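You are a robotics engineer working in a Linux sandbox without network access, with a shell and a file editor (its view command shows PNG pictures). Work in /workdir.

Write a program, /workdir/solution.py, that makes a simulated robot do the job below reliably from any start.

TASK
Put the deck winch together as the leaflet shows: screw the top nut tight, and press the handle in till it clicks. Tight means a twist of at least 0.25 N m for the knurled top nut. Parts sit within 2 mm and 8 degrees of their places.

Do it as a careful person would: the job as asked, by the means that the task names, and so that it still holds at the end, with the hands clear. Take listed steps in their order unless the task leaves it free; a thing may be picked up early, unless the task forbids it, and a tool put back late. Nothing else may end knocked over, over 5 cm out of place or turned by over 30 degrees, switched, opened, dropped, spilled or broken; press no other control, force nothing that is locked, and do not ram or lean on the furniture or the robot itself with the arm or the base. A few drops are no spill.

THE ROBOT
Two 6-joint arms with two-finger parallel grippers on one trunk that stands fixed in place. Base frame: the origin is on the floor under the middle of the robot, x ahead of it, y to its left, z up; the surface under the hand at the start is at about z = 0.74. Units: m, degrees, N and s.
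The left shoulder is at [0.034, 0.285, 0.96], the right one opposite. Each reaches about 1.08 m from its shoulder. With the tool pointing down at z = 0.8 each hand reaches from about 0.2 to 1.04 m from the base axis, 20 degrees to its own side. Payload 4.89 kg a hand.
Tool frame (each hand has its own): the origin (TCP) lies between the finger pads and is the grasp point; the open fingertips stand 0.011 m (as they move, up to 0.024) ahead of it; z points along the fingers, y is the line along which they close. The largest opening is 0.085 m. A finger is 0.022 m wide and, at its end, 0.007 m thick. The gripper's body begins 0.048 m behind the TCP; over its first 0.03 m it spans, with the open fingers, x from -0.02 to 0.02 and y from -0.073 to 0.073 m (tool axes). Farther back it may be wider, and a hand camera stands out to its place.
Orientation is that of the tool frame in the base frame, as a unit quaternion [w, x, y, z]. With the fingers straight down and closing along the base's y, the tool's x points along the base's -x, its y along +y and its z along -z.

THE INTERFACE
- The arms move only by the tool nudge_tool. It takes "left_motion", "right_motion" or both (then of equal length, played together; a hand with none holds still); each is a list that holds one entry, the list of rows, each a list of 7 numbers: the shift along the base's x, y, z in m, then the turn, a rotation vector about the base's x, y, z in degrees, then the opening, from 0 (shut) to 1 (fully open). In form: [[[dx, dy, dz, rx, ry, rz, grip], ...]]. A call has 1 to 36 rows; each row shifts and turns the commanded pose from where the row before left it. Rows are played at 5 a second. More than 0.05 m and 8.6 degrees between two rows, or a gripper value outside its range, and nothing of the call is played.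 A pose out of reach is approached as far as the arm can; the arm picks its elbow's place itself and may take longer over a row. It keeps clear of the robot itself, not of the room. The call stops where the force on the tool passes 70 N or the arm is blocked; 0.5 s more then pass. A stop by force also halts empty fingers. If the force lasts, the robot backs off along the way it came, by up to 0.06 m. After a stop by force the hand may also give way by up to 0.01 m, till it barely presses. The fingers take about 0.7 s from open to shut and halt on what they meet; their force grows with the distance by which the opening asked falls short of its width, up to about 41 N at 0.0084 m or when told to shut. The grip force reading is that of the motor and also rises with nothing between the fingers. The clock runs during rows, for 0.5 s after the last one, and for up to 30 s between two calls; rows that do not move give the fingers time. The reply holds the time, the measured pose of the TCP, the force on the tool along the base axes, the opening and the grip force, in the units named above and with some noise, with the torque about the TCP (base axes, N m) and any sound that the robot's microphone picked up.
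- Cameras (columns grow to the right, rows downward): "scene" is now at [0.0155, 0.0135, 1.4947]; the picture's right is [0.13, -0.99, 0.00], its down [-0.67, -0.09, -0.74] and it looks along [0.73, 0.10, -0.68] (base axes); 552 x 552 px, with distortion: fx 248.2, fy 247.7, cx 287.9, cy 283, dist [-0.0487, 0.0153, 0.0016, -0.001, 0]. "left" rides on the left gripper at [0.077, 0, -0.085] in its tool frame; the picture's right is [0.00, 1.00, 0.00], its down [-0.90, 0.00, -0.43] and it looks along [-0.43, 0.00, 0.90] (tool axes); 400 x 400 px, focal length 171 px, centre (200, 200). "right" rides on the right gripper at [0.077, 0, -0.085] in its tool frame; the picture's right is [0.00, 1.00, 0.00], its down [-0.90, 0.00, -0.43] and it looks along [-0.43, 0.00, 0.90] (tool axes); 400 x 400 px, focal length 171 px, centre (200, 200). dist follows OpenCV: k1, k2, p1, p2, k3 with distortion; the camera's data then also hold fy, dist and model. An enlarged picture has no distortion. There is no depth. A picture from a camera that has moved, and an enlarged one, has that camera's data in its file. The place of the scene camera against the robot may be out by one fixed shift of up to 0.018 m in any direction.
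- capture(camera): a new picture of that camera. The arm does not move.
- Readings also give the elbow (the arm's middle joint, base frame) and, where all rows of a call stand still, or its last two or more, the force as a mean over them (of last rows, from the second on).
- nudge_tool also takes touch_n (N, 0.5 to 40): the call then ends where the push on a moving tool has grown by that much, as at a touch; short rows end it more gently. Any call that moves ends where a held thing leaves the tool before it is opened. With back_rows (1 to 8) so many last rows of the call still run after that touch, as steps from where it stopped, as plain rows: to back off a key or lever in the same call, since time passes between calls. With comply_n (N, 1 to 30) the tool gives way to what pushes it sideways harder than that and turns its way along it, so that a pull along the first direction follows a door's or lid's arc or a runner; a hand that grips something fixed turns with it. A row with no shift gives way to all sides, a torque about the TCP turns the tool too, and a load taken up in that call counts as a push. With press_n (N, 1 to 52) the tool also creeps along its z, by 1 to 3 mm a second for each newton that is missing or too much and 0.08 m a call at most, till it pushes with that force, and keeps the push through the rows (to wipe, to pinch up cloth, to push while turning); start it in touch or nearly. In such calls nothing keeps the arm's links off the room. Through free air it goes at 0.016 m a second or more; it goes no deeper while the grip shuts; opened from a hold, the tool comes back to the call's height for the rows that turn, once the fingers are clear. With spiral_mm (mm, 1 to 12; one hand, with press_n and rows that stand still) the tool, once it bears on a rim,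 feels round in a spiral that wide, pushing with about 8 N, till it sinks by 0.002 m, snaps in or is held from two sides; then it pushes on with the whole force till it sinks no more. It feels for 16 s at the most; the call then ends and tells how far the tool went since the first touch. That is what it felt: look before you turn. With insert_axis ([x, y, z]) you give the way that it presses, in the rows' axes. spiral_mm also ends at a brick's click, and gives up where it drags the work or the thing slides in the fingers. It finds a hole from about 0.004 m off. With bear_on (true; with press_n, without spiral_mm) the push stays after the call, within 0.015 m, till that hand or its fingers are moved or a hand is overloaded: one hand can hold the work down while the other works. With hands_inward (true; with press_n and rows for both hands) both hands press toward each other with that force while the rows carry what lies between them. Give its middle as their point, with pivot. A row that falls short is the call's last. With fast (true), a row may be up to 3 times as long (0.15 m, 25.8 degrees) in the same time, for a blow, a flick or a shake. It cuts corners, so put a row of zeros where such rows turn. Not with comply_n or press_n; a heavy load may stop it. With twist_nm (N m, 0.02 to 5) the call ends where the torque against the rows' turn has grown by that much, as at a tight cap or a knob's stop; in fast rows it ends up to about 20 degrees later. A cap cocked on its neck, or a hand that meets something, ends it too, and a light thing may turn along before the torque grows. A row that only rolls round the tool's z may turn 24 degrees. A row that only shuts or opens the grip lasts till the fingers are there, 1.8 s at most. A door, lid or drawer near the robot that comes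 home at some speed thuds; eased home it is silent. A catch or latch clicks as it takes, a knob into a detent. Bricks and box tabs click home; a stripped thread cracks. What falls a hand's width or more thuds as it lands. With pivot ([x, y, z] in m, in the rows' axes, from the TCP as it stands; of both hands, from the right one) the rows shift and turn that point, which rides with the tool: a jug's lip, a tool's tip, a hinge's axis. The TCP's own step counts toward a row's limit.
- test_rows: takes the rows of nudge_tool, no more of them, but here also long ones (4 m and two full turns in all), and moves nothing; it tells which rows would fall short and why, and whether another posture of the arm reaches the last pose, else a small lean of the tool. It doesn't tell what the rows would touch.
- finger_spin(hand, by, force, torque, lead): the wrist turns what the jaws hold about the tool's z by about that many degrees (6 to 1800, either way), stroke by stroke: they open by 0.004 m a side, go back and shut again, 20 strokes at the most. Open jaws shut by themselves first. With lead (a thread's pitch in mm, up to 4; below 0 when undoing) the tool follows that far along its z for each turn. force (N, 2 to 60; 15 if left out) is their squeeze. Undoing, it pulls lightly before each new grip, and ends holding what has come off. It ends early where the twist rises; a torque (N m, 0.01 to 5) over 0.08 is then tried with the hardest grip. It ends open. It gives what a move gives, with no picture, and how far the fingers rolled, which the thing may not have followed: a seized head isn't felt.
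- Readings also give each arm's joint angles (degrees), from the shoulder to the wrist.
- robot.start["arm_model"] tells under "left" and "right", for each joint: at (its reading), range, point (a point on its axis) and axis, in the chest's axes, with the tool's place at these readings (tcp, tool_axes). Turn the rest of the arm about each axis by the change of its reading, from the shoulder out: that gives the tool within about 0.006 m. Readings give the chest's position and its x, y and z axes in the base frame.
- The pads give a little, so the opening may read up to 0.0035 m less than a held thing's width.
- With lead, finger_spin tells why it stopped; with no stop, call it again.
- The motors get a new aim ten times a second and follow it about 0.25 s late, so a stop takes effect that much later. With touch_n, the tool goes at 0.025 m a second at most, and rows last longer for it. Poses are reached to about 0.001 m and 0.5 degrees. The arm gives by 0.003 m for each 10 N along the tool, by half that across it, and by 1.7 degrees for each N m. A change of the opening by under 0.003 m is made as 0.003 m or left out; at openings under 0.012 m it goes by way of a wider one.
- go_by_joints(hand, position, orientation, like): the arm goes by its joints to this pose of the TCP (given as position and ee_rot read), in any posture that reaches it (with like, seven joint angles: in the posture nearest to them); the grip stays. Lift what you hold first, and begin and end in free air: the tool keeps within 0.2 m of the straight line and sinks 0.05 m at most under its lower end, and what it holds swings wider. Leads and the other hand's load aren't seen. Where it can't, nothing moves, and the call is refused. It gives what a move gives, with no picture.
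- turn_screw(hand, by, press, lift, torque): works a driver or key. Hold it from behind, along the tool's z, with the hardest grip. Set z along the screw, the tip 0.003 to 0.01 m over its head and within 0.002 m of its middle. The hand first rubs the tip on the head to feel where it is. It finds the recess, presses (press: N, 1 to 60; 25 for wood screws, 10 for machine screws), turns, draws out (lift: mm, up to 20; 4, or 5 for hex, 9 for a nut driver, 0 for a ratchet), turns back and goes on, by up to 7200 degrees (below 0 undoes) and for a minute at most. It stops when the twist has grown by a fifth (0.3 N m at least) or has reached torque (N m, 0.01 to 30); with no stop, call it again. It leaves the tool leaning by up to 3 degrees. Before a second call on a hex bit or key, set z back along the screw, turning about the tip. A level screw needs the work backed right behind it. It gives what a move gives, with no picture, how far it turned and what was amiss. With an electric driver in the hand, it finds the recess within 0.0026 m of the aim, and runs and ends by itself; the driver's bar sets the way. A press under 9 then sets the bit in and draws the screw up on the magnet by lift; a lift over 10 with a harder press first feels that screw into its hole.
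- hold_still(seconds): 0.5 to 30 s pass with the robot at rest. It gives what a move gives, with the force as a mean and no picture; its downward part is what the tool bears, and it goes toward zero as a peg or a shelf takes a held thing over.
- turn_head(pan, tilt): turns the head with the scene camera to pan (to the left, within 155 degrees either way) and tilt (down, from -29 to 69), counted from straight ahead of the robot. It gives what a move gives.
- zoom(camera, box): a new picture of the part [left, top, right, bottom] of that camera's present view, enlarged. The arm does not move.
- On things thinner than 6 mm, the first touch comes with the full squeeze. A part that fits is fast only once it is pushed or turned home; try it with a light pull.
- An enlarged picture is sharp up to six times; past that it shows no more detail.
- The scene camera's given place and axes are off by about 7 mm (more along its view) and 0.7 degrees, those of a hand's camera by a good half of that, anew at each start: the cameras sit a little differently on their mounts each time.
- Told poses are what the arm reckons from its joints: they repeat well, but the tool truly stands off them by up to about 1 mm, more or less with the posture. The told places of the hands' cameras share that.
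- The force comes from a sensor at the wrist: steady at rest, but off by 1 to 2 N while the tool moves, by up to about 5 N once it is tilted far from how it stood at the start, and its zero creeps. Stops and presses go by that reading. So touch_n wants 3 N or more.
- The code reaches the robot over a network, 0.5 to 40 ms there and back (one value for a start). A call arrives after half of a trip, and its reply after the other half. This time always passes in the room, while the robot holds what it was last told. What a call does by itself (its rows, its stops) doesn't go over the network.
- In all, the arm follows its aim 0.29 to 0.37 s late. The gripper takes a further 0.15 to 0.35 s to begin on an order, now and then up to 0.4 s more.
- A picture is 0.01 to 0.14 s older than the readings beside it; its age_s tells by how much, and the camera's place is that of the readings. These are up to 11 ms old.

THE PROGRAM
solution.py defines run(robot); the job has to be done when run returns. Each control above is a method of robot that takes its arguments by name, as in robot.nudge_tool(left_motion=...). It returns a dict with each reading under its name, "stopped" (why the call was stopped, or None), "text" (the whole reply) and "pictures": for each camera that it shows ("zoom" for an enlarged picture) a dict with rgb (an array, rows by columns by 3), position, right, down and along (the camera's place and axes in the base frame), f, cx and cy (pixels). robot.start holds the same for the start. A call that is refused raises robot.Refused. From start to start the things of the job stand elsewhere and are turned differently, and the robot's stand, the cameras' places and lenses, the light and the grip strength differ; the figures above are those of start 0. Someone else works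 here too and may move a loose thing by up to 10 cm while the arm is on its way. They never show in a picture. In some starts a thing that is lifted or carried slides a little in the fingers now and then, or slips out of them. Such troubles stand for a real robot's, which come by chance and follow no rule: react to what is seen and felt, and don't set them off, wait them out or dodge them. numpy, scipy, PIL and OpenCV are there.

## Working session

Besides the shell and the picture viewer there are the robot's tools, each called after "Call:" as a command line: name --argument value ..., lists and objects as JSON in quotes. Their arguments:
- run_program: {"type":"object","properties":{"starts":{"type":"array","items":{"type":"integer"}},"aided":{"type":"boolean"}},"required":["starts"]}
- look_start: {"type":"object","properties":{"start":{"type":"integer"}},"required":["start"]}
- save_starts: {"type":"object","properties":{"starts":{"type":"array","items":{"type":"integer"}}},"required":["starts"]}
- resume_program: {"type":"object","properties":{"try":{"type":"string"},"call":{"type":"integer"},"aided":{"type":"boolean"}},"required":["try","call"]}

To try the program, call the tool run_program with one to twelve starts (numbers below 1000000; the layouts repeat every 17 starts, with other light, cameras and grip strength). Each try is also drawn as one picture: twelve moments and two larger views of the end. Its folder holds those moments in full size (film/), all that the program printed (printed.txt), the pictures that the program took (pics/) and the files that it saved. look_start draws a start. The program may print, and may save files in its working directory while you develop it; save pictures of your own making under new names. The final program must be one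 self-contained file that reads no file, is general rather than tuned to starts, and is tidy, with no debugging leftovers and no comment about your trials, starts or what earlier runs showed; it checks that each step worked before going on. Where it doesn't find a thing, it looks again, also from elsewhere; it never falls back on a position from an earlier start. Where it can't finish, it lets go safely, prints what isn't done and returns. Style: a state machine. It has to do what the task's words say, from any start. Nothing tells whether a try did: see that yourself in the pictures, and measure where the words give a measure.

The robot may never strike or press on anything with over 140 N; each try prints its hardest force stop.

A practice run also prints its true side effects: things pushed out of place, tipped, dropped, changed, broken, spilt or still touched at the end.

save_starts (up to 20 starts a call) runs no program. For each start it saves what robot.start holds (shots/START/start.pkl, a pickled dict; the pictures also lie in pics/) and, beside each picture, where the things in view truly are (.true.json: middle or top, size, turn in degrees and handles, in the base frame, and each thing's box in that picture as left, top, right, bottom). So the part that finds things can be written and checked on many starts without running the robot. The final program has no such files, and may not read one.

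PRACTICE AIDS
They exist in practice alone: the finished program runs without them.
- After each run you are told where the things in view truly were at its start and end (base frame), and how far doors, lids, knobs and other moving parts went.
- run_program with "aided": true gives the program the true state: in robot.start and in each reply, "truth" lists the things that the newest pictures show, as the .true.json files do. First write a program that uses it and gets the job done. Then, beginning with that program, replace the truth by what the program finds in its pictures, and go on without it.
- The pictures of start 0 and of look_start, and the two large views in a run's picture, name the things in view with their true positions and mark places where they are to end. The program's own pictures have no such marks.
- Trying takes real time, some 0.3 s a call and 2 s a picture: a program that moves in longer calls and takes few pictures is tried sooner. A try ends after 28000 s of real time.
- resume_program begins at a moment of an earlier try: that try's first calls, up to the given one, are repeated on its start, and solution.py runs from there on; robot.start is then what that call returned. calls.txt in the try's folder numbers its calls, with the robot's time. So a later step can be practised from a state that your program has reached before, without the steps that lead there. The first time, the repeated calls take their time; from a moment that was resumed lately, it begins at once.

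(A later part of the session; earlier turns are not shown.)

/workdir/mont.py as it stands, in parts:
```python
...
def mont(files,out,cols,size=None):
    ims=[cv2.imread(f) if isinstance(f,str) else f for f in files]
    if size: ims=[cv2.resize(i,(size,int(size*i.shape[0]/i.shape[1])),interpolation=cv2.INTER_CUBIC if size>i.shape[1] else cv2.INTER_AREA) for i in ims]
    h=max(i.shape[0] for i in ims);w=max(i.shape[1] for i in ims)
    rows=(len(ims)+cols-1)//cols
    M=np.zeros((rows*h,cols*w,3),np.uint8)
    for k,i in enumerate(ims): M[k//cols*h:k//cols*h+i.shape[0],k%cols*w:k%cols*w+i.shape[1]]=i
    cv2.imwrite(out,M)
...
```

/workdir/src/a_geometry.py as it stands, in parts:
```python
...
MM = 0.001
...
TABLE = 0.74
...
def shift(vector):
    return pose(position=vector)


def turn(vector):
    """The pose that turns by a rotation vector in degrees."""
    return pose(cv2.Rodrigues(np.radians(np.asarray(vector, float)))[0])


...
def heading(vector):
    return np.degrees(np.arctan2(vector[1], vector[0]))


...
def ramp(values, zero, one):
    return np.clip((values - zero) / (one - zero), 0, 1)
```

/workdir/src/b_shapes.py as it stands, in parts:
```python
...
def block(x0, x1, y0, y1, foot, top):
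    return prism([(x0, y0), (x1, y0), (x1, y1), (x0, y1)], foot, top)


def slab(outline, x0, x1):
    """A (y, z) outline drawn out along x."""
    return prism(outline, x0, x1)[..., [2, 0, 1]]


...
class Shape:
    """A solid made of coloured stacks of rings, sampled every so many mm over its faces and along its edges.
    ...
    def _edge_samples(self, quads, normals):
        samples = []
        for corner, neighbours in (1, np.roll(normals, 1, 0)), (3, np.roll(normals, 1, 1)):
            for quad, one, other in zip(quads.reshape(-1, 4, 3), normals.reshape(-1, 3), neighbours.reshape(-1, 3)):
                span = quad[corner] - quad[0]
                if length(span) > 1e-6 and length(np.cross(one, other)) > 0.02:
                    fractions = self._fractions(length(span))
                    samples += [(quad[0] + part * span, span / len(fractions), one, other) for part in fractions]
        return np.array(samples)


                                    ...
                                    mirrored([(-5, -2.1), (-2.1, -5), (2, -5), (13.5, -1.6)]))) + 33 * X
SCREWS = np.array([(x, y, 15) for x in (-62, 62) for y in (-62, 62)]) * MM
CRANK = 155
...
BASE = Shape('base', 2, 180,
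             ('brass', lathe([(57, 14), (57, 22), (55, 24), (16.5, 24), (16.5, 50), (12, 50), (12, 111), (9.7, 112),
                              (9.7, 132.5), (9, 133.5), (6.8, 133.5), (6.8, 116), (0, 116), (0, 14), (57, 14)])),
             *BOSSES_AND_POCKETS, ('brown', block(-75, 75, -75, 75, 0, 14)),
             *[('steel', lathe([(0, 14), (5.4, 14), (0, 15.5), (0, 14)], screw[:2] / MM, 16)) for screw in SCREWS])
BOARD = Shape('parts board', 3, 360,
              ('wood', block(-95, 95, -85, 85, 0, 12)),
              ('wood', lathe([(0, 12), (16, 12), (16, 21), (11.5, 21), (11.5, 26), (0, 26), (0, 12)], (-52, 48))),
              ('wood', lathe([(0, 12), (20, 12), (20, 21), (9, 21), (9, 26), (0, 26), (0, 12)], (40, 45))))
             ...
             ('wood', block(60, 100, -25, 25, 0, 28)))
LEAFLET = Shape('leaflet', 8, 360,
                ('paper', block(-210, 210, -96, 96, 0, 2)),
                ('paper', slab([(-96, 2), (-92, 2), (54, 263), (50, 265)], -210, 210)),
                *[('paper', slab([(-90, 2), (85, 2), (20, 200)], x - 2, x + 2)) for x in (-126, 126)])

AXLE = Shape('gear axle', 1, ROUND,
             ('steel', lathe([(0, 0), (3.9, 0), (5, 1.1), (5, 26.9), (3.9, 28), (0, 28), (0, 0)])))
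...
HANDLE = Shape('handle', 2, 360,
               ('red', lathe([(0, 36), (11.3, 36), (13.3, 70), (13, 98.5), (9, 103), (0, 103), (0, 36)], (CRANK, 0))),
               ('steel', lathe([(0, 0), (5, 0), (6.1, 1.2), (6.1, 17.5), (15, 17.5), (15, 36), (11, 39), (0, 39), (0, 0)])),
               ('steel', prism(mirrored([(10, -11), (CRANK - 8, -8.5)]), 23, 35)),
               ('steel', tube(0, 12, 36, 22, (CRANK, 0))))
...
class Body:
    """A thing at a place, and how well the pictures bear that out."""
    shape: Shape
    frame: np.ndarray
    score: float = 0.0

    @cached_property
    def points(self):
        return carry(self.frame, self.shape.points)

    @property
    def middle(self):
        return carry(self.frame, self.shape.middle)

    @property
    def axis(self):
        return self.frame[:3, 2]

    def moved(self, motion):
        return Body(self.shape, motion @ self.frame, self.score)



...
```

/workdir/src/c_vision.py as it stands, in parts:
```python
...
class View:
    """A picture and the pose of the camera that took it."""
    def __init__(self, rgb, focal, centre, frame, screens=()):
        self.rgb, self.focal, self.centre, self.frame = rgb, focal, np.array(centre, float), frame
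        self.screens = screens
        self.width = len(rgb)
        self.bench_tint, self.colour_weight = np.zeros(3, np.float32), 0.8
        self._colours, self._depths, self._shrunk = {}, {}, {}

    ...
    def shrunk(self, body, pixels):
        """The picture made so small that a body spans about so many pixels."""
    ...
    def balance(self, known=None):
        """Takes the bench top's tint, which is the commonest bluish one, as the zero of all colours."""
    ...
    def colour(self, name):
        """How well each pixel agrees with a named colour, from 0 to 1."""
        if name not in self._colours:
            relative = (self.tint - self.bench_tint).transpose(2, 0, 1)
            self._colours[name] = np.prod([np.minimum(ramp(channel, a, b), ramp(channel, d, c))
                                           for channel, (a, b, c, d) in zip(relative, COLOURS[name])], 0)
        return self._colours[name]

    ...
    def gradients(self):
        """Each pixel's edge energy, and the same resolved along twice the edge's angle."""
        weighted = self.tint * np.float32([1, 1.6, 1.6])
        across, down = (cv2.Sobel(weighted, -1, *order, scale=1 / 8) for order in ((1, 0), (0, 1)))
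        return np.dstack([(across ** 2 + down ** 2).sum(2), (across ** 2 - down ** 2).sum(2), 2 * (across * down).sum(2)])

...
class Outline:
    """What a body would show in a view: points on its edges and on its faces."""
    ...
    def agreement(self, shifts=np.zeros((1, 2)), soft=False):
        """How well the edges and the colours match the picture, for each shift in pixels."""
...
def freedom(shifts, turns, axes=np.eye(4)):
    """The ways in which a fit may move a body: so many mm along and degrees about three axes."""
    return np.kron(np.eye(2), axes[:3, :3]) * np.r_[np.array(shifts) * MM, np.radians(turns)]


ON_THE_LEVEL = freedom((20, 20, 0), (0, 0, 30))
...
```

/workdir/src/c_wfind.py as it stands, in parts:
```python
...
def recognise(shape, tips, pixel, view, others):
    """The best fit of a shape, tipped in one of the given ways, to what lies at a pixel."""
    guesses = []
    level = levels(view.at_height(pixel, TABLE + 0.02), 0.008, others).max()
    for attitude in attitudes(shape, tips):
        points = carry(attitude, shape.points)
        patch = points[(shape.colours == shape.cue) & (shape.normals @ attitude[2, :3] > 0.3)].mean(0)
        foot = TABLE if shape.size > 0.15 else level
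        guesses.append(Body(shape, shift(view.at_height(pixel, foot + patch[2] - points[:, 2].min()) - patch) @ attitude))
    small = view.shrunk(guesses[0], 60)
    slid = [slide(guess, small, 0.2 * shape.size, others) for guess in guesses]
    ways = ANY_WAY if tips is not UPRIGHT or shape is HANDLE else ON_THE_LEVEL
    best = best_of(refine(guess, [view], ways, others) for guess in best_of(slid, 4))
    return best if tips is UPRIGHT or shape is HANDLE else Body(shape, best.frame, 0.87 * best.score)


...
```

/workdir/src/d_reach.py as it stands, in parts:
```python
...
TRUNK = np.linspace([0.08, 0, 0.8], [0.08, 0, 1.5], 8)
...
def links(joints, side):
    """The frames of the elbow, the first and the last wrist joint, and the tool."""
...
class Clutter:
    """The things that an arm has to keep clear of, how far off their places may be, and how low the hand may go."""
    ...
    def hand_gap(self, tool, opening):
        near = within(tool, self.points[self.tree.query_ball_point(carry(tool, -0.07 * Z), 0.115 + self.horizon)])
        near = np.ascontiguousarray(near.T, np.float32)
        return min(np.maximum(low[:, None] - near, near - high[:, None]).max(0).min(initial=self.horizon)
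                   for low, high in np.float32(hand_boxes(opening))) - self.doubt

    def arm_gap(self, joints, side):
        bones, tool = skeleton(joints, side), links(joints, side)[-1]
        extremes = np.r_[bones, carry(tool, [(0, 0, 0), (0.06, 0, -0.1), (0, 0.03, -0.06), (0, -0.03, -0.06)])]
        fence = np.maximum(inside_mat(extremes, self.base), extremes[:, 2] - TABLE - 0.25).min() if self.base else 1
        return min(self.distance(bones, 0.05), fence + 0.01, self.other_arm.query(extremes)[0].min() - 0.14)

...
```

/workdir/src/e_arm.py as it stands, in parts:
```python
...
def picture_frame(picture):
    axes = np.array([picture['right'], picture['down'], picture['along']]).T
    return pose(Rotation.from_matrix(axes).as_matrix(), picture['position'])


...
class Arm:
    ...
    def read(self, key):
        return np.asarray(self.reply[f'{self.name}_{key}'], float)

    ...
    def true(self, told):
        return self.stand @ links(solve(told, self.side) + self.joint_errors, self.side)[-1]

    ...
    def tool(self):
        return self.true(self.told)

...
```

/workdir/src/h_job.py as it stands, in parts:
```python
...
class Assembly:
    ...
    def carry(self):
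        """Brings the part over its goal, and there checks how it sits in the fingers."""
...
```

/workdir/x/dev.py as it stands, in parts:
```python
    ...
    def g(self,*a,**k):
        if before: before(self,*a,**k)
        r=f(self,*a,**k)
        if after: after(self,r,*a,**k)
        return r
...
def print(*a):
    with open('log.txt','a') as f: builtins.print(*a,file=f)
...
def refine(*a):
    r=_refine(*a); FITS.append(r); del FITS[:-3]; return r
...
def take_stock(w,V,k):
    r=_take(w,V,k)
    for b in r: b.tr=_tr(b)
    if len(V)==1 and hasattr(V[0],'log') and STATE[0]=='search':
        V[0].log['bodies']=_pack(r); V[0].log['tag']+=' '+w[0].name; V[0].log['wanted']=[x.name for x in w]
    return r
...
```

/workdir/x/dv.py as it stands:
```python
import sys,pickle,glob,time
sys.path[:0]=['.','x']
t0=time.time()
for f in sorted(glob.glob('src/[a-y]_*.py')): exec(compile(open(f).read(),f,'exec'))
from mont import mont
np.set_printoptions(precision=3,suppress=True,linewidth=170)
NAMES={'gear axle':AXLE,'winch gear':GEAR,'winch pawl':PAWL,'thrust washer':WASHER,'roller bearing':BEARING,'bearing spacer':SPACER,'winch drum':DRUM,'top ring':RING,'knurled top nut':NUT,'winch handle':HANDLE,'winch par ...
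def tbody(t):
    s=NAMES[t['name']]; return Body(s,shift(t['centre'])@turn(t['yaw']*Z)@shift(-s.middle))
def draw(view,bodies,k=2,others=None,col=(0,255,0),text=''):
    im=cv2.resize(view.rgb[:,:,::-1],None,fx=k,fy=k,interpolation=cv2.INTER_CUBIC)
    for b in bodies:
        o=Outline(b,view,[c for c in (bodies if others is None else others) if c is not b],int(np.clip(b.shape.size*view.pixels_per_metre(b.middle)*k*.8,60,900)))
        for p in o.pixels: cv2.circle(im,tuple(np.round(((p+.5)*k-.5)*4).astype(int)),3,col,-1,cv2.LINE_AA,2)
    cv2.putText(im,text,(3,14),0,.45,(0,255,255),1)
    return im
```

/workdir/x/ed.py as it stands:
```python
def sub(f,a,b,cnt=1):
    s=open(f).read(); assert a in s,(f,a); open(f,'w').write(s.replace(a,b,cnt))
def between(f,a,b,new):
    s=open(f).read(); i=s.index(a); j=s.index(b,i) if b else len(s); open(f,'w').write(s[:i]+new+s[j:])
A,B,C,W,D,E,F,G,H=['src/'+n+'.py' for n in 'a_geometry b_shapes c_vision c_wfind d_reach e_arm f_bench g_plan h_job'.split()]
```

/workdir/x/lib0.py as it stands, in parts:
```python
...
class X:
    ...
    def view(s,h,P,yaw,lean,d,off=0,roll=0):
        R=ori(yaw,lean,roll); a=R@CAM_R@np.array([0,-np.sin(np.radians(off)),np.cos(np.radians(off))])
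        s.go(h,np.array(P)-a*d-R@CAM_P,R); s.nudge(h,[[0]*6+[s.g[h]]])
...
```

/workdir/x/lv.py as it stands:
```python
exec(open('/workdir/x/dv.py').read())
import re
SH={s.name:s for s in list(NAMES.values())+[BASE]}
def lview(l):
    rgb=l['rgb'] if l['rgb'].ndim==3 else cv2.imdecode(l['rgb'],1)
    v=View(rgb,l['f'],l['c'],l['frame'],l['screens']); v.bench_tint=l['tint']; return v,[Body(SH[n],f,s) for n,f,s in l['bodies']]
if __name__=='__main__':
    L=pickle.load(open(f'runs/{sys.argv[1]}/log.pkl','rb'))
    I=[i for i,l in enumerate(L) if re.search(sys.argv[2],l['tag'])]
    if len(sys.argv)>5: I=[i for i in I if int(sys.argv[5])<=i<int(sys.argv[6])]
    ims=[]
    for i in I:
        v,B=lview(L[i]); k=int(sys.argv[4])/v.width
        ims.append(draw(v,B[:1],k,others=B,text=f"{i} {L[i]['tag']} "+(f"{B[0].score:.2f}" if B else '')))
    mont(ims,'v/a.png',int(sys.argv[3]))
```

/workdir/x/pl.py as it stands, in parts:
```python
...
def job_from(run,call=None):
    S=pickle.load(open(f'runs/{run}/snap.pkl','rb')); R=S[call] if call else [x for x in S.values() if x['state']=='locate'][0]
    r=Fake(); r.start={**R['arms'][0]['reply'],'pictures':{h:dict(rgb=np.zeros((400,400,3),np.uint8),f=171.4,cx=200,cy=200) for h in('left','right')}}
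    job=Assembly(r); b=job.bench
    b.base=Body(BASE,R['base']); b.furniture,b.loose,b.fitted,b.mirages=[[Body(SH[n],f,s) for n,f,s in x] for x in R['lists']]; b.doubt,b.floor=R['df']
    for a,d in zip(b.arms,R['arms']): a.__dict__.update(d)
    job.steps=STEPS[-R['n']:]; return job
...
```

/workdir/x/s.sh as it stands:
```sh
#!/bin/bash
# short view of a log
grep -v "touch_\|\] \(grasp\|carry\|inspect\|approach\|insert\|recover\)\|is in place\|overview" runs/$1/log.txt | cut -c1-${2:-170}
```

```bash
cd /workdir && for s in 0 3 7 10 11 15 5 8 12 13 16; do x/s.sh 014_start$s 250 | grep -B3 -A2 "fell short\|no clear way\|nut slipped" | sed "s/^/$s: /"; done | cut -c1-260 | head -90; sed -n 355,362p runs/014_start7/calls.txt | cut -c1-250
```

```text
0:    study top nut 0.87 [796.6  88.2 753.7] yaw -89 tilt 28 err [ 0.6  0.2 -0.3] tt 27
0:    plan left pick lean 28 put lean 0 w 39.5 cost 0.17 0.35 0.00 goal 0.0 
0:    DROP 146 stopped in row 17 (left hand): the held  [0.5862, -0.0329, 0.8521] [0.4614, -0.4734, 1.1281] 0.0275 0.0853
0: Setback: the top nut slipped out of the hand.
0: [146 t430 r537 c113] search gear axle
0:    known gear axle 0.59 [785.8  65.3 759. ] yaw -131 tilt 90 
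0: --
0: [304 t869 r1016 c153] locate roller bearing
0:    study roller bearing 0.59 [1000.2   55.6  751. ] yaw -144 tilt 0 err [1.2 0.6 0. ] tt 0
0:    plan left pick lean 38 put lean 38 w 36.0 cost 0.87 0.03 0.04 goal 0.0 
0: Setback: there is no clear way for the left arm.
0: [312 t906 r1053 c157] locate roller bearing
0:    study roller bearing 0.56 [999.9  55.6 751. ] yaw -149 tilt 0 err [0.9 0.6 0. ] tt 0
0:    plan left pick lean 38 put lean 38 w 36.0 cost 0.87 0.09 0.06 goal 0.0 
0: Setback: there is no clear way for the left arm.
0: [321 t946 r1096 c164] locate roller bearing
0:    study roller bearing 0.53 [1000.1   55.7  751. ] yaw -163 tilt 0 err [1.1 0.7 0. ] tt 0
7:    plan right pick lean 10 put lean 0 w 26.4 cost 0.60 0.12 0.01 goal 0.0 
7: [358 t1013 r1157 c89] gauge handle
7:    360 SHORT [ 51.  26.  78. 132. 121.  43.] [4.32 6.87 1.28 0.38 0.51 0.29] F [-1.2  0.3 -0.1] M [ 0.01 -0.14 -0.04] w 58.1 0.1 
7: Setback: the left arm was stopped on its way: the arm fell short.
7: [360 t1019 r1165 c89] put_aside handle
7: [362 t1030 r1180 c89] set_down handle
10: [212 t588 r637 c70] locate pawl
10:    study pawl 0.73 [972.1  71.9 750. ] yaw 109 tilt 0 err [ 0.1 -0.1  0. ] tt 0
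10:    plan left pick lean 30 put lean 30 w 17.6 cost 0.70 0.21 0.62 goal 0.0 
10: Setback: there is no clear way for the left arm.
10: [220 t624 r665 c74] locate pawl
10:    study pawl 0.76 [972.1  72.  750. ] yaw 109 tilt 0 err [0.1 0.  0. ] tt 0
10:    plan left pick lean 30 put lean 30 w 17.6 cost 0.70 0.34 0.76 goal 0.0 
10: Setback: there is no clear way for the left arm.
10: [227 t656 r693 c78] locate pawl
10:    study pawl 0.78 [972.   71.8 750. ] yaw 109 tilt 0 err [ 0.  -0.2  0. ] tt 0
11: [267 t719 r794 c78] locate bearing spacer
11:    study bearing spacer 0.99 [958.8  27.1 746. ] yaw 4 tilt 0 err [0.8 1.1 0. ] tt 0
11:    plan left pick lean 20 put lean 20 w 34.0 cost 0.43 0.17 0.39 goal 0.0 
11: Setback: there is no clear way for the left arm.
11: [276 t755 r831 c80] locate bearing spacer
11:    study bearing spacer 1.01 [958.5  26.7 746. ] yaw -46 tilt 0 err [0.5 0.7 0. ] tt 0
15:    cal True 43 [ 690.2 -149.6  740. ] 0.04 [-2.77 -0.61  5.42  0.11] [-1.05  1.9   1.15  0.11]
15: [30 t67 r60 c7] search gear axle
15:    66 SHORT [ -4.  39.  71. 111.  90.  -4.] [ 1.68  1.13  5.56 -0.06 -1.19  0.22] F [-0.4  4.1 11.2] M [-0.21 -0.48  0.12] w 85.0 0.0 
15: Setback: the left arm was stopped on its way: the arm fell short.
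15: [66 t168 r230 c34] find_base gear axle
15:    67 SHORT [-27. -14. 105.  89.  90.   0.] [-1.19 -1.66 -5.66 -0.25  1.3  -0.3 ] F [ 0.4  0.  -0.5] M [0.   0.05 0.  ] w 85.0 0.0 
15: Setback: the left arm was stopped on its way: the arm fell short.
15: [67 t172 r233 c34] find_base gear axle
15: [70 t172 r244 c36] calibrate gear axle
355 1005.1 s nudge_tool
356 1007.1 s nudge_tool
357 1009.2 s nudge_tool
358 1012.8 s nudge_tool
359 1012.9 s zoom
360 1019.1 s nudge_tool
361 1026.1 s nudge_tool
362 1030.5 s nudge_tool
```

```bash
cd /workdir; grep "overview\|known leaf\|known parts\|SHORT" runs/014_start15/log.txt | cut -c1-330; for s in 0 3 5 7 8 10 11 12 13 16; do echo $s; grep "overview\|known leaf\|known parts" runs/014_start$s/log.txt | sed 's/ tilt 0//g' | cut -c1-260; done; python x/lv.py 014_start15 '#(5[6-9]|6[0-9])' 5 300
```

```text
   overview ['base 0.72 [ 703.2 -171.5  806.7] yaw -0 tilt 0', 'parts board 0.83 [682.9  83.3 753. ] yaw -91 tilt 0', 'leaflet 0.76 [908.3 193.9 872.5] yaw -90 tilt 0', 'leaflet 0.53 [ 948.2 -476.4  872.5] yaw -93 tilt 0']
   66 SHORT [ -4.  39.  71. 111.  90.  -4.] [ 1.68  1.13  5.56 -0.06 -1.19  0.22] F [-0.4  4.1 11.2] M [-0.21 -0.48  0.12] w 85.0 0.0 
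   67 SHORT [-27. -14. 105.  89.  90.   0.] [-1.19 -1.66 -5.66 -0.25  1.3  -0.3 ] F [ 0.4  0.  -0.5] M [0.   0.05 0.  ] w 85.0 0.0 
   overview ['base 0.71 [ 703.2 -171.6  806.8] yaw -0 tilt 0', 'parts board 0.83 [683.   83.2 753. ] yaw -91 tilt 0', 'leaflet 0.76 [910.1 196.7 872.5] yaw 90 tilt 0', 'leaflet 0.53 [ 948.3 -476.5  872.5] yaw -93 tilt 0', 'drum 0.83 [ 540.5 -519.2  784. ] yaw 2 tilt 0', 'handle 0.98 [ 577.6 -104.6  754. ] yaw 98 tilt 92', 'beari
   known parts board 0.83 [669.7 104.7 753. ] yaw -91 tilt 0 
   known leaflet 0.76 [896.9 218.2 872.5] yaw 90 tilt 0 
   known leaflet 0.53 [ 935.1 -455.   872.5] yaw -93 tilt 0 
   458 SHORT [ 33.  54.  39.  94.  90. -57.] [ -0.08  -0.01 -11.     0.     0.     0.  ] F [ 0.  -0.4 -1.1] M [0.06 0.01 0.  ] w 0.0 31.7 
0
   overview ['base 0.57 [805.7  -2.5 806.8] yaw 0', 'parts board 0.87 [825.8 214.8 753. ] yaw -90', 'leaflet 0.76 [1008.8  361.9  872.5] yaw 90', 'leaflet 0.55 [1051.1 -303.7  872.5] yaw -90']
   known parts board 0.50 [809.4 215.5 753. ] yaw -90 
   known leaflet 0.35 [991.4 359.9 872.5] yaw 90 
   known leaflet 0.13 [1029.3 -300.8  872.5] yaw -90 
3
   overview ['base 0.65 [747.5  57.5 806.8] yaw 0', 'parts board 0.86 [734.2 290.1 753. ] yaw -94', 'leaflet 0.87 [951.6 421.6 872.5] yaw 90', 'leaflet 0.71 [ 994.7 -263.2  872.5] yaw -89']
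   known parts board 0.43 [726.4 280.5 753. ] yaw -94 
   known leaflet 0.35 [940.8 410.1 872.5] yaw 90 
   known leaflet 0.18 [ 984.4 -270.   872.5] yaw -89 
5
   overview ['base 0.67 [867.3  47.1 806.8] yaw -1', 'parts board 0.74 [873.8 271.6 753. ] yaw -84', 'leaflet 0.71 [1083.6  413.7  872.5] yaw 90', 'leaflet 0.55 [1128.7 -213.8  872.5] yaw -87']
   known parts board 0.47 [843.5 270.6 753. ] yaw -84 
   known leaflet 0.42 [1041.7  410.2  872.5] yaw 90 
   known leaflet 0.18 [1096.5 -207.6  872.5] yaw -86 
7
   overview ['base 0.65 [766.3 -94.2 806.7] yaw 0', 'parts board 0.70 [775.1 100.  753. ] yaw -90', 'leaflet 0.68 [974.6 272.2 872.5] yaw 91', 'leaflet 0.50 [1007.6 -453.3  872.5] yaw -90']
   known parts board 0.50 [750.7  93.5 753. ] yaw -90 
   known leaflet 0.41 [940.6 260.4 872.5] yaw 90 
   known leaflet 0.20 [ 969.8 -452.8  872.5] yaw -90 
8
   overview ['base 0.61 [696.3  38.7 806.7] yaw 0', 'parts board 0.83 [707.4 250.1 753. ] yaw -92', 'leaflet 0.74 [895.2 397.5 872.5] yaw 90', 'leaflet 0.72 [ 949.8 -222.7  872.5] yaw -86']
   known parts board 0.49 [701.9 262.4 753. ] yaw -92 
   known leaflet 0.39 [892.3 410.4 872.5] yaw 90 
   known leaflet 0.13 [ 938.4 -211.6  872.5] yaw -86 
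10
   overview ['base 0.48 [784.6 -50.  806.8] yaw 179', 'parts board 0.82 [795.3 197.7 753. ] yaw -99', 'leaflet 0.85 [992.8 309.9 872.5] yaw 89', 'leaflet 0.66 [1033.  -394.8  872.5] yaw -85']
   known parts board 0.47 [795.9 196.4 753. ] yaw -98 
   known leaflet 0.43 [991.  310.5 872.5] yaw 90 
   known leaflet 0.17 [1042.8 -393.   872.5] yaw -84 
11
   overview ['base 0.56 [806.2 -51.4 806.8] yaw 90', 'parts board 0.74 [807.9 170.8 753. ] yaw -90', 'leaflet 0.61 [1012.2  318.6  872.5] yaw 91', 'leaflet 0.50 [1052.8 -341.1  872.5] yaw -92']
   known parts board 0.47 [793.3 170.1 753. ] yaw -91 
   known leaflet 0.45 [991.2 310.9 872.5] yaw 90 
   known leaflet 0.12 [1026.4 -339.4  872.5] yaw -92 
12
   overview ['base 0.66 [635.4   3.6 806.8] yaw -180', 'parts board 0.86 [652.8 220.9 753. ] yaw -89', 'leaflet 0.75 [839.  372.5 872.5] yaw 92', 'leaflet 0.60 [ 894.8 -302.1  872.5] yaw -86']
   known parts board 0.47 [660.2 215.1 753. ] yaw -90 
   known leaflet 0.33 [842.2 362.7 872.5] yaw 90 
   known leaflet 0.17 [ 894.8 -307.1  872.5] yaw -86 
13
   overview ['base 0.64 [715.6 -57.6 806.8] yaw 1', 'parts board 0.75 [730.8 159.5 753. ] yaw -90', 'leaflet 0.65 [920.6 314.9 872.5] yaw 93', 'leaflet 0.45 [ 956.8 -384.4  872.5] yaw -89']
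   known parts board 0.46 [709.5 165.9 753. ] yaw -90 
   known leaflet 0.36 [891.8 310.5 872.5] yaw 90 
   known leaflet 0.12 [ 917.  -373.5  872.5] yaw -90 
16
   overview ['base 0.66 [ 683.9 -127.6  806.8] yaw 1', 'parts board 0.78 [702.9  87.7 753. ] yaw -89', 'leaflet 0.81 [886.6 237.2 872.5] yaw 92', 'leaflet 0.66 [ 927.4 -349.8  872.5] yaw -89']
   known parts board 0.48 [709.7  65.5 753. ] yaw -90 
   known leaflet 0.36 [891.1 210.4 872.5] yaw 90 
   known leaflet 0.21 [ 930.6 -376.9  872.5] yaw -89 
```

View /workdir/v/a.png

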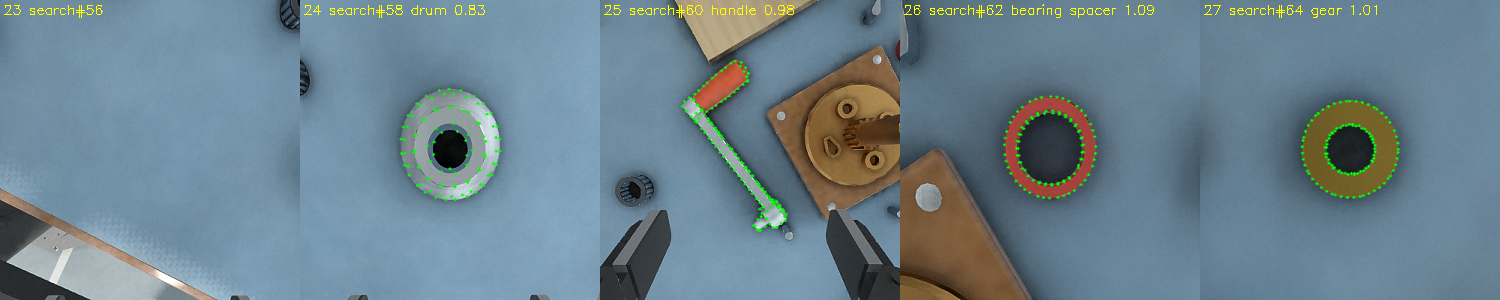

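```bash
cd /workdir && ls runs/014_start15/pics | head -8; cat > /tmp/t.py <<'EOF'
exec(open('/workdir/x/pl.py').read())
import json
job=job_from('014_start15'); b=job.bench; a=b.arms[0]; J=np.array([-4,39,71,111,90,-4.]); tool=links(J,1)[-1]
c=Clutter([x for x in b.furniture if x.shape is LEAFLET],TRUNK); print(tool[:3,3],'hand',c.hand_gap(tool,.085),'arm',c.arm_gap(J,1))
ims=[]
for run in sorted(glob.glob('runs/01[34]_*')):
    L=pickle.load(open(f'{run}/log.pkl','rb'))
    V=[lview(l)[0] for l in L[12:24]]; K=[Body(SH[n],f,s) for n,f,s in L[13]['known']]
    out=[]
    for x in K:
        if x.shape is LEAFLET:
            o=[k for k in K if k is not x]; R=[]
            for h in x,Body(LEAFLET,x.frame@turn(180*Z)):
                W=[v for v in V if Outline(h,v,o).share>.05]
                r=refine(h,V,ON_THE_LEVEL,o); O=[Outline(r,v.shrunk(r,260),o) for v in W]
                out.append('%4.0f %.2f %s n%d'%(heading(h.frame[:3,0]),r.score,np.average([q.agreement()[:,0] for q in O],0,[q.share for q in O]).round(2),len(W)))
    print(run[5:],' | '.join(out))
EOF
python /tmp/t.py
```

```text
000_left.json
000_left.png
000_right.json
000_right.png
000_scene.json
000_scene.png
005_scene.json
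005_scene.png
[0.808 0.338 0.916] hand -0.0073498785 arm 0.36341775449022784
013_start0   90 0.37 [0.81 0.96] n3 |  -90 0.16 [0.46 0.79] n3 |  -90 0.17 [0.62 0.71] n2 |   90 0.12 [0.26 0.88] n2
013_start1   90 0.42 [0.76 0.96] n4 |  -90 0.19 [0.58 0.84] n4 |  -92 0.17 [0.54 0.88] n3 |   88 0.13 [0.27 0.8 ] n3
013_start10   89 0.42 [0.78 0.96] n4 |  -91 0.19 [0.62 0.88] n3 |  -85 0.15 [0.67 0.87] n2 |   95 0.16 [0.42 0.86] n2
013_start2   92 0.32 [0.76 0.98] n3 |  -88 0.18 [0.61 0.84] n2 |  -91 0.17 [0.55 0.73] n2 |   89 0.10 [0.31 0.73] n2
013_start3   90 0.34 [0.75 0.99] n4 |  -90 0.22 [0.63 0.85] n4 |  -89 0.21 [0.61 0.87] n2 |   91 0.10 [0.33 0.77] n2
013_start4   92 0.40 [0.76 0.97] n5 |  -88 0.21 [0.64 0.93] n4 |  -95 0.13 [0.58 0.87] n2 |   85 0.09 [0.3  0.82] n3
013_start5   90 0.42 [0.8  0.99] n5 |  -90 0.21 [0.74 0.98] n4 |  -87 0.16 [0.64 0.89] n2 |   93 0.16 [0.42 0.86] n2
013_start6   90 0.40 [0.78 0.99] n3 |  -90 0.22 [0.79 0.97] n3 |  -87 0.21 [0.6  0.85] n3 |   93 0.23 [0.37 0.87] n4
013_start9   92 0.45 [0.81 0.96] n4 |  -88 0.21 [0.61 0.84] n4 |  -85 0.13 [0.65 0.81] n2 |   95 0.18 [0.5  0.89] n2
014_start0   90 0.35 [0.81 0.93] n3 |  -90 0.16 [0.45 0.78] n3 |  -90 0.13 [0.62 0.73] n2 |   90 0.14 [0.33 0.83] n2
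014_start10   89 0.43 [0.81 0.96] n4 |  -91 0.20 [0.61 0.87] n3 |  -85 0.17 [0.69 0.91] n2 |   95 0.14 [0.4  0.79] n2
014_start11   91 0.45 [0.82 0.96] n4 |  -89 0.21 [0.61 0.89] n4 |  -92 0.12 [0.58 0.96] n2 |   88 0.11 [0.19 0.84] n2
014_start12   92 0.33 [0.74 0.99] n3 |  -88 0.21 [0.67 0.92] n2 |  -86 0.17 [0.62 0.82] n2 |   94 0.12 [0.36 0.77] n2
014_start13   93 0.36 [0.77 0.96] n3 |  -87 0.25 [0.67 0.92] n4 |  -89 0.12 [0.58 0.89] n2 |   91 0.08 [0.21 0.76] n3
014_start15  -90 0.13 [0.6  0.98] n3 |   90 0.25 [0.71 0.9 ] n3 |  -93 0.23 [0.61 0.87] n3 |   87 0.10 [0.27 0.75] n3
014_start16   92 0.36 [0.8  0.96] n3 |  -88 0.22 [0.56 0.89] n4 |  -89 0.21 [0.64 0.92] n4 |   91 0.11 [0.19 0.77] n3
014_start3   90 0.35 [0.74 0.99] n3 |  -90 0.23 [0.62 0.87] n4 |  -89 0.18 [0.59 0.85] n2 |   91 0.10 [0.29 0.73] n2
014_start5   90 0.42 [0.8  0.98] n5 |  -90 0.21 [0.75 0.98] n4 |  -87 0.18 [0.67 0.88] n2 |   93 0.19 [0.47 0.91] n2
014_start7   91 0.41 [0.81 0.95] n3 |  -89 0.22 [0.57 0.87] n3 |  -90 0.20 [0.7  0.88] n3 |   90 0.14 [0.41 0.68] n3
014_start8   90 0.39 [0.8 1. ] n4 |  -90 0.23 [0.69 0.94] n4 |  -86 0.13 [0.58 0.88] n3 |   94 0.11 [0.35 0.82] n3
```

```bash
cd /workdir && cat > x/ov.py <<'EOF'
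exec(open('/workdir/x/pl.py').read())
import json
def oview(run):
    f=sorted(glob.glob(f'{run}/pics/*zoom*.json'))[0]; p=json.load(open(f)); p['rgb']=cv2.imread(f[:-4]+'png')[:,:,::-1].copy()
    v=View(p['rgb'],p['f'],(p['cx']-.5,p['cy']-.5),picture_frame(p)); v.balance(); return v
EOF
cat > /tmp/t.py <<'EOF'
exec(open('/workdir/x/ov.py').read())
ims=[]
for run in 'runs/014_start15','runs/014_start13':
    v=oview(run); K=take_stock([BASE],[v],[]); K+=take_stock([BOARD],[v],K); Lf=take_stock([LEAFLET]*2,[v],K)
    ims.append(draw(v,Lf,1.3,others=Lf+K,text=' '.join('%.2f %.0f'%(x.score,heading(x.frame[:3,0])) for x in Lf))[:480])
mont(ims,'v/a.png',2)
EOF
python /tmp/t.py
```

```text
(no output)
```

View /workdir/v/a.png

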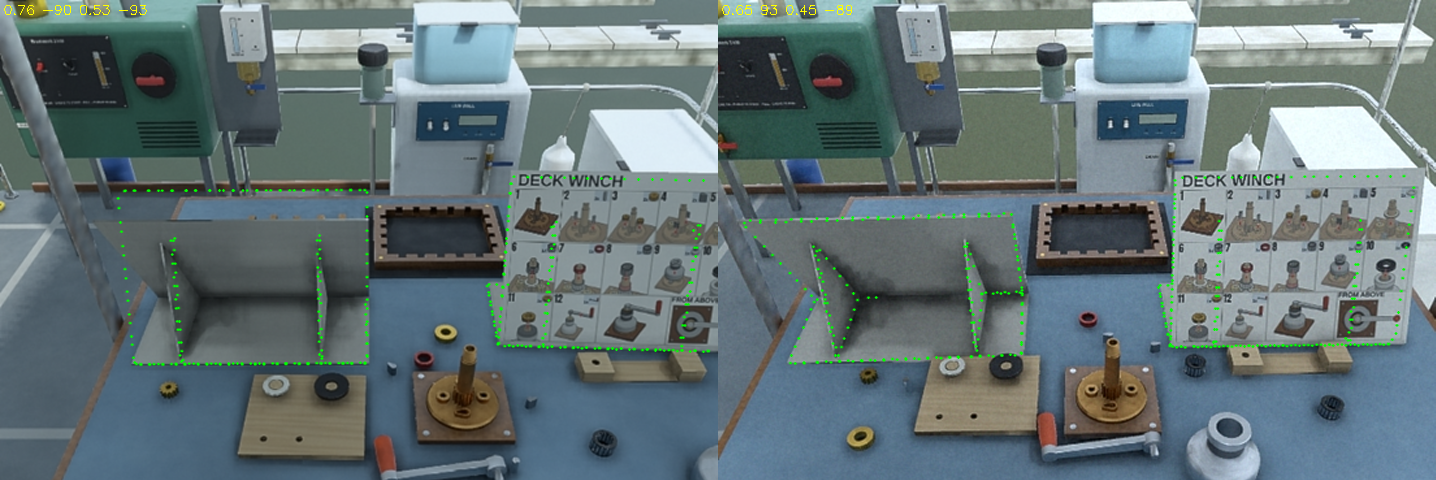

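```bash
cd /workdir && cat > /tmp/t.py <<'EOF'
exec(open('/workdir/x/ov.py').read())
D=[]
for run in sorted(glob.glob('runs/01[34]_*')):
    v=oview(run); l=[x for x in open(run+'/log.txt') if 'overview' in x][-1]
    F=[shift(np.r_[np.array(m[0].split(),float)[:2]*MM,TABLE])@turn(float(m[1])*Z) for m in re.findall(r"leaflet [\d.]+ \[(.*?)\] yaw (-?\d+)",l)]
    D.append((run,v,F))
def mk(y,z=264): return Shape('leaflet',8,360,('paper',block(-210,210,-96,96,0,2)),('paper',slab([(-96,2),(-92,2),(y+2,z-1),(y-2,z+1)],-210,210)),*[('paper',slab([(-40,2),(85,2),(44,125)],x-2,x+2)) for x in(-126,126)])
for y in 52,62,72,82,92:
    S=mk(y); R=[]
    for run,v,F in D:
        r=[]
        for f in F:
            b=refine(Body(S,f),[v],ON_THE_LEVEL,()); g=refine(Body(S,f@turn(180*Z)),[v],ON_THE_LEVEL,())
            r+=[b.score,*Outline(b,v.shrunk(b,260)).agreement()[:,0],b.score-g.score]
        R.append(r)
    print(y,np.mean(R,0).round(2),np.min(R,0).round(2))
EOF
python /tmp/t.py; python - <<'EOF'
import json,glob
for f in glob.glob('/workdir/shots/3/pics/*scene.true.json'):
    for t in json.load(open(f)) if isinstance(json.load(open(f)),list) else json.load(open(f))['things']:
        if 'leaf' in t['name']: print(t)
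EOF
```

```text
52 [0.71 0.59 0.94 0.11 0.75 0.7  0.85 0.39] [ 0.53  0.4   0.89 -0.14  0.59  0.54  0.81  0.23]
62 [0.67 0.55 0.96 0.09 0.75 0.71 0.84 0.4 ] [ 0.48  0.35  0.94 -0.13  0.58  0.53  0.78  0.25]
72 [0.58 0.46 0.95 0.02 0.75 0.7  0.86 0.41] [ 0.44  0.31  0.9  -0.21  0.59  0.53  0.81  0.26]
82 [0.56 0.43 0.95 0.02 0.73 0.67 0.86 0.39] [ 0.41  0.27  0.93 -0.17  0.61  0.53  0.78  0.24]
92 [0.55 0.43 0.95 0.01 0.68 0.62 0.86 0.34] [ 0.43  0.31  0.9  -0.2   0.58  0.49  0.82  0.2 ]
{'name': 'leaflet', 'centre': [0.984, -0.271, 0.873], 'size': [0.42, 0.193, 0.265], 'yaw': -89.0, 'tilt': 0, 'foot_top_z': [0.74, 1.005], 'box': [334, 189, 444, 272]}
```

```bash
cd /workdir && python - <<'EOF'
import json,glob,collections,pickle
C=collections.Counter()
for f in glob.glob('runs/014_start[03]/log.pkl'):
    for l in pickle.load(open(f,'rb')):
        for t in l['truth']:
            if 'leaf' in t['name'] or t['name'] not in('gear axle','winch gear','winch pawl'): C[t['name'],tuple(t['size']) if 'leaf' in t['name'] else '',tuple(t['centre']) if 'leaf' in t['name'] else '']+=1
print(C)
EOF
cat > /tmp/e.py <<'EOF'
exec(open('x/ed.py').read())
between(B,"LEAFLET = Shape(","AXLE = Shape(",'''LEAFLET = Shape('leaflet', 8, 360,
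                ('paper', block(-210, 210, -96, 96, 0, 2)), ('paper', SHEET), ('print', SHEET[2:4]),
                *[('paper', slab([(81, 2), (85, 2), (24, 200), (20, 200)], x - 2, x + 2)) for x in (-126, 126)]))

''')
sub(B,"SCREWS = ","SHEET = carry(shift([0, -93, 1]) @ turn(60 * X), block(-210, 210, 0, 304, 0, 3))\nSCREWS = ")
sub(B,"        return np.array(samples)\n","        return np.reshape(samples, (-1, 4, 3))\n")
between(C,"        if name not in self._colours:\n","            relative =",'''        if name == 'print':
            return self.busyness
        if name not in self._colours:
''')
sub(C,'''    @cached_property
    def grain(self):''','''    @cached_property
    def busyness(self):
        """How densely edges lie round each pixel, from 0 to 1."""
        return ramp(cv2.GaussianBlur(np.float32(self.gradients[..., 0] > 3 * self.faint), (0, 0), 6), 0.08, 0.25)

    @cached_property
    def grain(self):''')
EOF
python /tmp/e.py; cat > /tmp/t.py <<'EOF'
exec(open('/workdir/x/ov.py').read())
for run in sorted(glob.glob('runs/01[34]_*')):
    v=oview(run); K=take_stock([BASE],[v],[]); K+=take_stock([BOARD],[v],K); Lf=sorted(take_stock([LEAFLET]*2,[v],K),key=lambda b:-b.middle[1])
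    print(run[5:],'%.2f'%K[0].score,*['| %.2f (%.2f) %4.0f %s'%(b.score,refine(Body(LEAFLET,b.frame@turn(180*Z)),[v],ON_THE_LEVEL,K).score,heading(b.frame[:3,0]),((b.middle-K[0].middle)[:2]/MM).round()) for b in Lf])
EOF
python /tmp/t.py
```

```text
Counter({('roller bearing', '', ''): 572, ('thrust washer', '', ''): 286, ('bearing spacer', '', ''): 286, ('winch drum', '', ''): 286, ('top ring', '', ''): 286, ('knurled top nut', '', ''): 286, ('winch handle', '', ''): 286, ('winch parts board', '', ''): 226, ('handle rest', '', ''): 177, ('anchor down button', '', ''): 65, ('leaflet', (0.42, 0.193, 0.265), (0.984, -0.271, 0.873)): 42, ('leaflet', (0.42, 0.193, 0.265), (0.991, 0.36, 0.873)): 41, ('leaflet', (0.42, 0.193, 0.265), (0.941, 0.41, 0.873)): 37, ('leaflet', (0.42, 0.193, 0.265), (1.029, -0.3, 0.873)): 34, ('grating frame', '', ''): 5})Traceback (most recent call last):
  File "/tmp/t.py", line 1, in <module>
    exec(open('/workdir/x/ov.py').read())
    ~~~~^^^^^^^^^^^^^^^^^^^^^^^^^^^^^^^^^
  File "<string>", line 1, in <module>
  File "<string>", line 3, in <module>
  File "<string>", line 1, in <module>
  File "<string>", line 4, in <module>
  File "src/b_shapes.py", line 118
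    *[('paper', slab([(81, 2), (85, 2), (24, 200), (20, 200)], x - 2, x + 2)) for x in (-126, 126)]))
                                                                                                    ^
SyntaxError: unmatched ')'
```

```bash
cd /workdir && sed -i 's/for x in (-126, 126)\]))/for x in (-126, 126)])/' src/b_shapes.py && python /tmp/t.py
```

```text
013_start0 0.56 | 0.72 (0.41)   90 [203. 365.] | 0.85 (0.35)  -90 [ 245. -302.]
013_start1 0.64 | 0.79 (0.55)   91 [205. 362.] | 0.80 (0.34)  -93 [ 238. -290.]
013_start10 0.48 | 0.85 (0.44)   89 [210. 361.] | 0.86 (0.32)  -85 [ 248. -345.]
013_start2 0.67 | 0.52 (0.44)   88 [230. 371.] | 0.67 (0.29)  -91 [ 249. -283.]
013_start3 0.64 | 0.85 (0.53)   90 [204. 364.] | 0.90 (0.36)  -90 [ 246. -321.]
013_start4 0.55 | 0.64 (0.44)   92 [217. 375.] | 0.69 (0.26)  -95 [ 229. -264.]
013_start5 0.67 | 0.69 (0.49)   90 [218. 373.] | 0.77 (0.36)  -87 [ 261. -261.]
013_start6 0.63 | 0.81 (0.48)   90 [208. 366.] | 0.84 (0.37)  -87 [ 237. -289.]
013_start9 0.57 | 0.69 (0.55)   93 [209. 374.] | 0.69 (0.27)  -85 [ 268. -314.]
014_start0 0.57 | 0.66 (0.40)   91 [206. 366.] | 0.86 (0.34)  -90 [ 245. -301.]
014_start10 0.48 | 0.83 (0.45)   89 [210. 361.] | 0.86 (0.30)  -85 [ 248. -345.]
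014_start11 0.56 | 0.56 (0.52)   91 [206. 373.] | 0.65 (0.35)  -92 [ 246. -290.]
014_start12 0.66 | 0.68 (0.57)   92 [205. 369.] | 0.84 (0.27)  -86 [ 259. -305.]
014_start13 0.64 | 0.62 (0.57)   93 [206. 373.] | 0.66 (0.35)  -89 [ 241. -327.]
014_start15 0.72 | 0.76 (0.76)  -90 [204. 361.] | 0.81 (0.36)  -93 [ 245. -305.]
014_start16 0.66 | 0.83 (0.64)   91 [203. 365.] | 0.49 (0.20)  -90 [ 159. -215.]
014_start3 0.65 | 0.82 (0.54)   90 [205. 364.] | 0.90 (0.35)  -90 [ 246. -321.]
014_start5 0.67 | 0.69 (0.49)   90 [218. 373.] | 0.77 (0.37)  -87 [ 261. -261.]
014_start7 0.65 | 0.60 (0.56)  -89 [207. 362.] | 0.70 (0.32)  -90 [ 241. -359.]
014_start8 0.61 | 0.80 (0.61)   90 [200. 359.] | 0.94 (0.27)  -86 [ 253. -260.]
```

```bash
cd /workdir && cat > /tmp/e.py <<'EOF'
exec(open('x/ed.py').read())
sub(B,"('paper', block(-210, 210, -96, 96, 0, 2)), ('paper', SHEET), ('print', SHEET[2:4]),","('paper', block(-210, 210, -96, 96, 0, 2)),\n                ('paper', slab([(-96, 2), (-92, 2), (58, 263), (54, 265)], -210, 210)),")
between(B,"SHEET = ","SCREWS = ","")
sub(B,"        return np.reshape(samples, (-1, 4, 3))\n","        return np.array(samples)\n")
sub(C,"        if name == 'print':\n            return self.busyness\n","")
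between(C,"    @cached_property\n    def busyness","    @cached_property\n    def grain","")
sub(C,"        self.bench_tint, self.colour_weight = np.zeros(3, np.float32), 0.8\n","        self.bench_tint, self.colour_weight, self.height_doubt = np.zeros(3, np.float32), 0.8, 0\n")
sub(W,"shape is HANDLE else ON_THE_LEVEL","shape is HANDLE else freedom((20, 20, view.height_doubt), (0, 0, 30))")
sub('x/ov.py',"v.balance();","v.balance(); v.height_doubt=12;")
EOF
python /tmp/e.py; sed -i "s/\[:2\]\/MM).round()) for b in Lf/[:2]\/MM).round())+' z%.0f'%((b.frame[2,3]-TABLE)\/MM) for b in Lf/; s/'%.2f'%K\[0\].score/'%.2f z%.0f'%(K[0].score,(K[0].frame[2,3]-TABLE)\/MM)/" /tmp/t.py; python /tmp/t.py
```

```text
013_start0 0.56 z7 | 0.77 (0.49)   89 [195. 359.] z11 | 0.87 (0.34)  -90 [ 234. -300.] z14
013_start1 0.64 z2 | 0.82 (0.56)   90 [197. 360.] z5 | 0.74 (0.36)  -93 [ 239. -290.] z1
013_start10 0.48 z-1 | 0.85 (0.51)   89 [201. 358.] z6 | 0.85 (0.32)  -86 [ 252. -346.] z-4
013_start2 0.69 z12 | 0.78 (0.49)   90 [202. 365.] z20 | 0.78 (0.33)  -91 [ 237. -282.] z19
013_start3 0.64 z4 | 0.87 (0.54)   90 [201. 362.] z6 | 0.88 (0.40)  -89 [ 247. -320.] z3
013_start4 0.57 z7 | 0.74 (0.49)   90 [196. 361.] z19 | 0.65 (0.26)  -94 [ 227. -262.] z8
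013_start5 0.64 z10 | 0.87 (0.52)   89 [201. 360.] z20 | 0.81 (0.40)  -87 [ 247. -260.] z19
013_start6 0.62 z2 | 0.79 (0.50)   90 [198. 361.] z10 | 0.87 (0.36)  -87 [ 242. -289.] z-2
013_start9 0.55 z9 | 0.84 (0.59)   90 [194. 364.] z15 | 0.85 (0.33)  -85 [ 251. -310.] z21
014_start0 0.58 z6 | 0.77 (0.49)   89 [193. 359.] z12 | 0.86 (0.32)  -90 [ 233. -300.] z14
014_start10 0.48 z-0 | 0.85 (0.50)   89 [201. 358.] z6 | 0.84 (0.32)  -85 [ 253. -347.] z-4
014_start11 0.58 z9 | 0.69 (0.51)   89 [199. 364.] z15 | 0.77 (0.35)  -92 [ 242. -288.] z11
014_start12 0.66 z7 | 0.72 (0.64)   92 [198. 364.] z11 | 0.83 (0.28)  -86 [ 258. -304.] z7
014_start13 0.62 z7 | 0.69 (0.59)   93 [201. 369.] z10 | 0.66 (0.33)  -89 [ 241. -325.] z6
014_start15 0.75 z13 | 0.82 (0.71)  -90 [224. 359.] z-5 | 0.80 (0.36)  -93 [ 251. -305.] z6
014_start16 0.66 z-3 | 0.79 (0.63)   91 [193. 364.] z6 | 0.81 (0.26)  -89 [ 249. -224.] z-7
014_start3 0.64 z4 | 0.81 (0.54)   90 [202. 362.] z6 | 0.87 (0.39)  -90 [ 247. -320.] z4
014_start5 0.64 z10 | 0.86 (0.52)   89 [201. 360.] z20 | 0.81 (0.40)  -87 [ 247. -260.] z19
014_start7 0.67 z17 | 0.84 (0.58)   90 [198. 363.] z23 | 0.75 (0.32)  -90 [ 234. -355.] z20
014_start8 0.62 z3 | 0.73 (0.68)   91 [205. 360.] z-2 | 0.88 (0.32)  -86 [ 249. -261.] z6
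```

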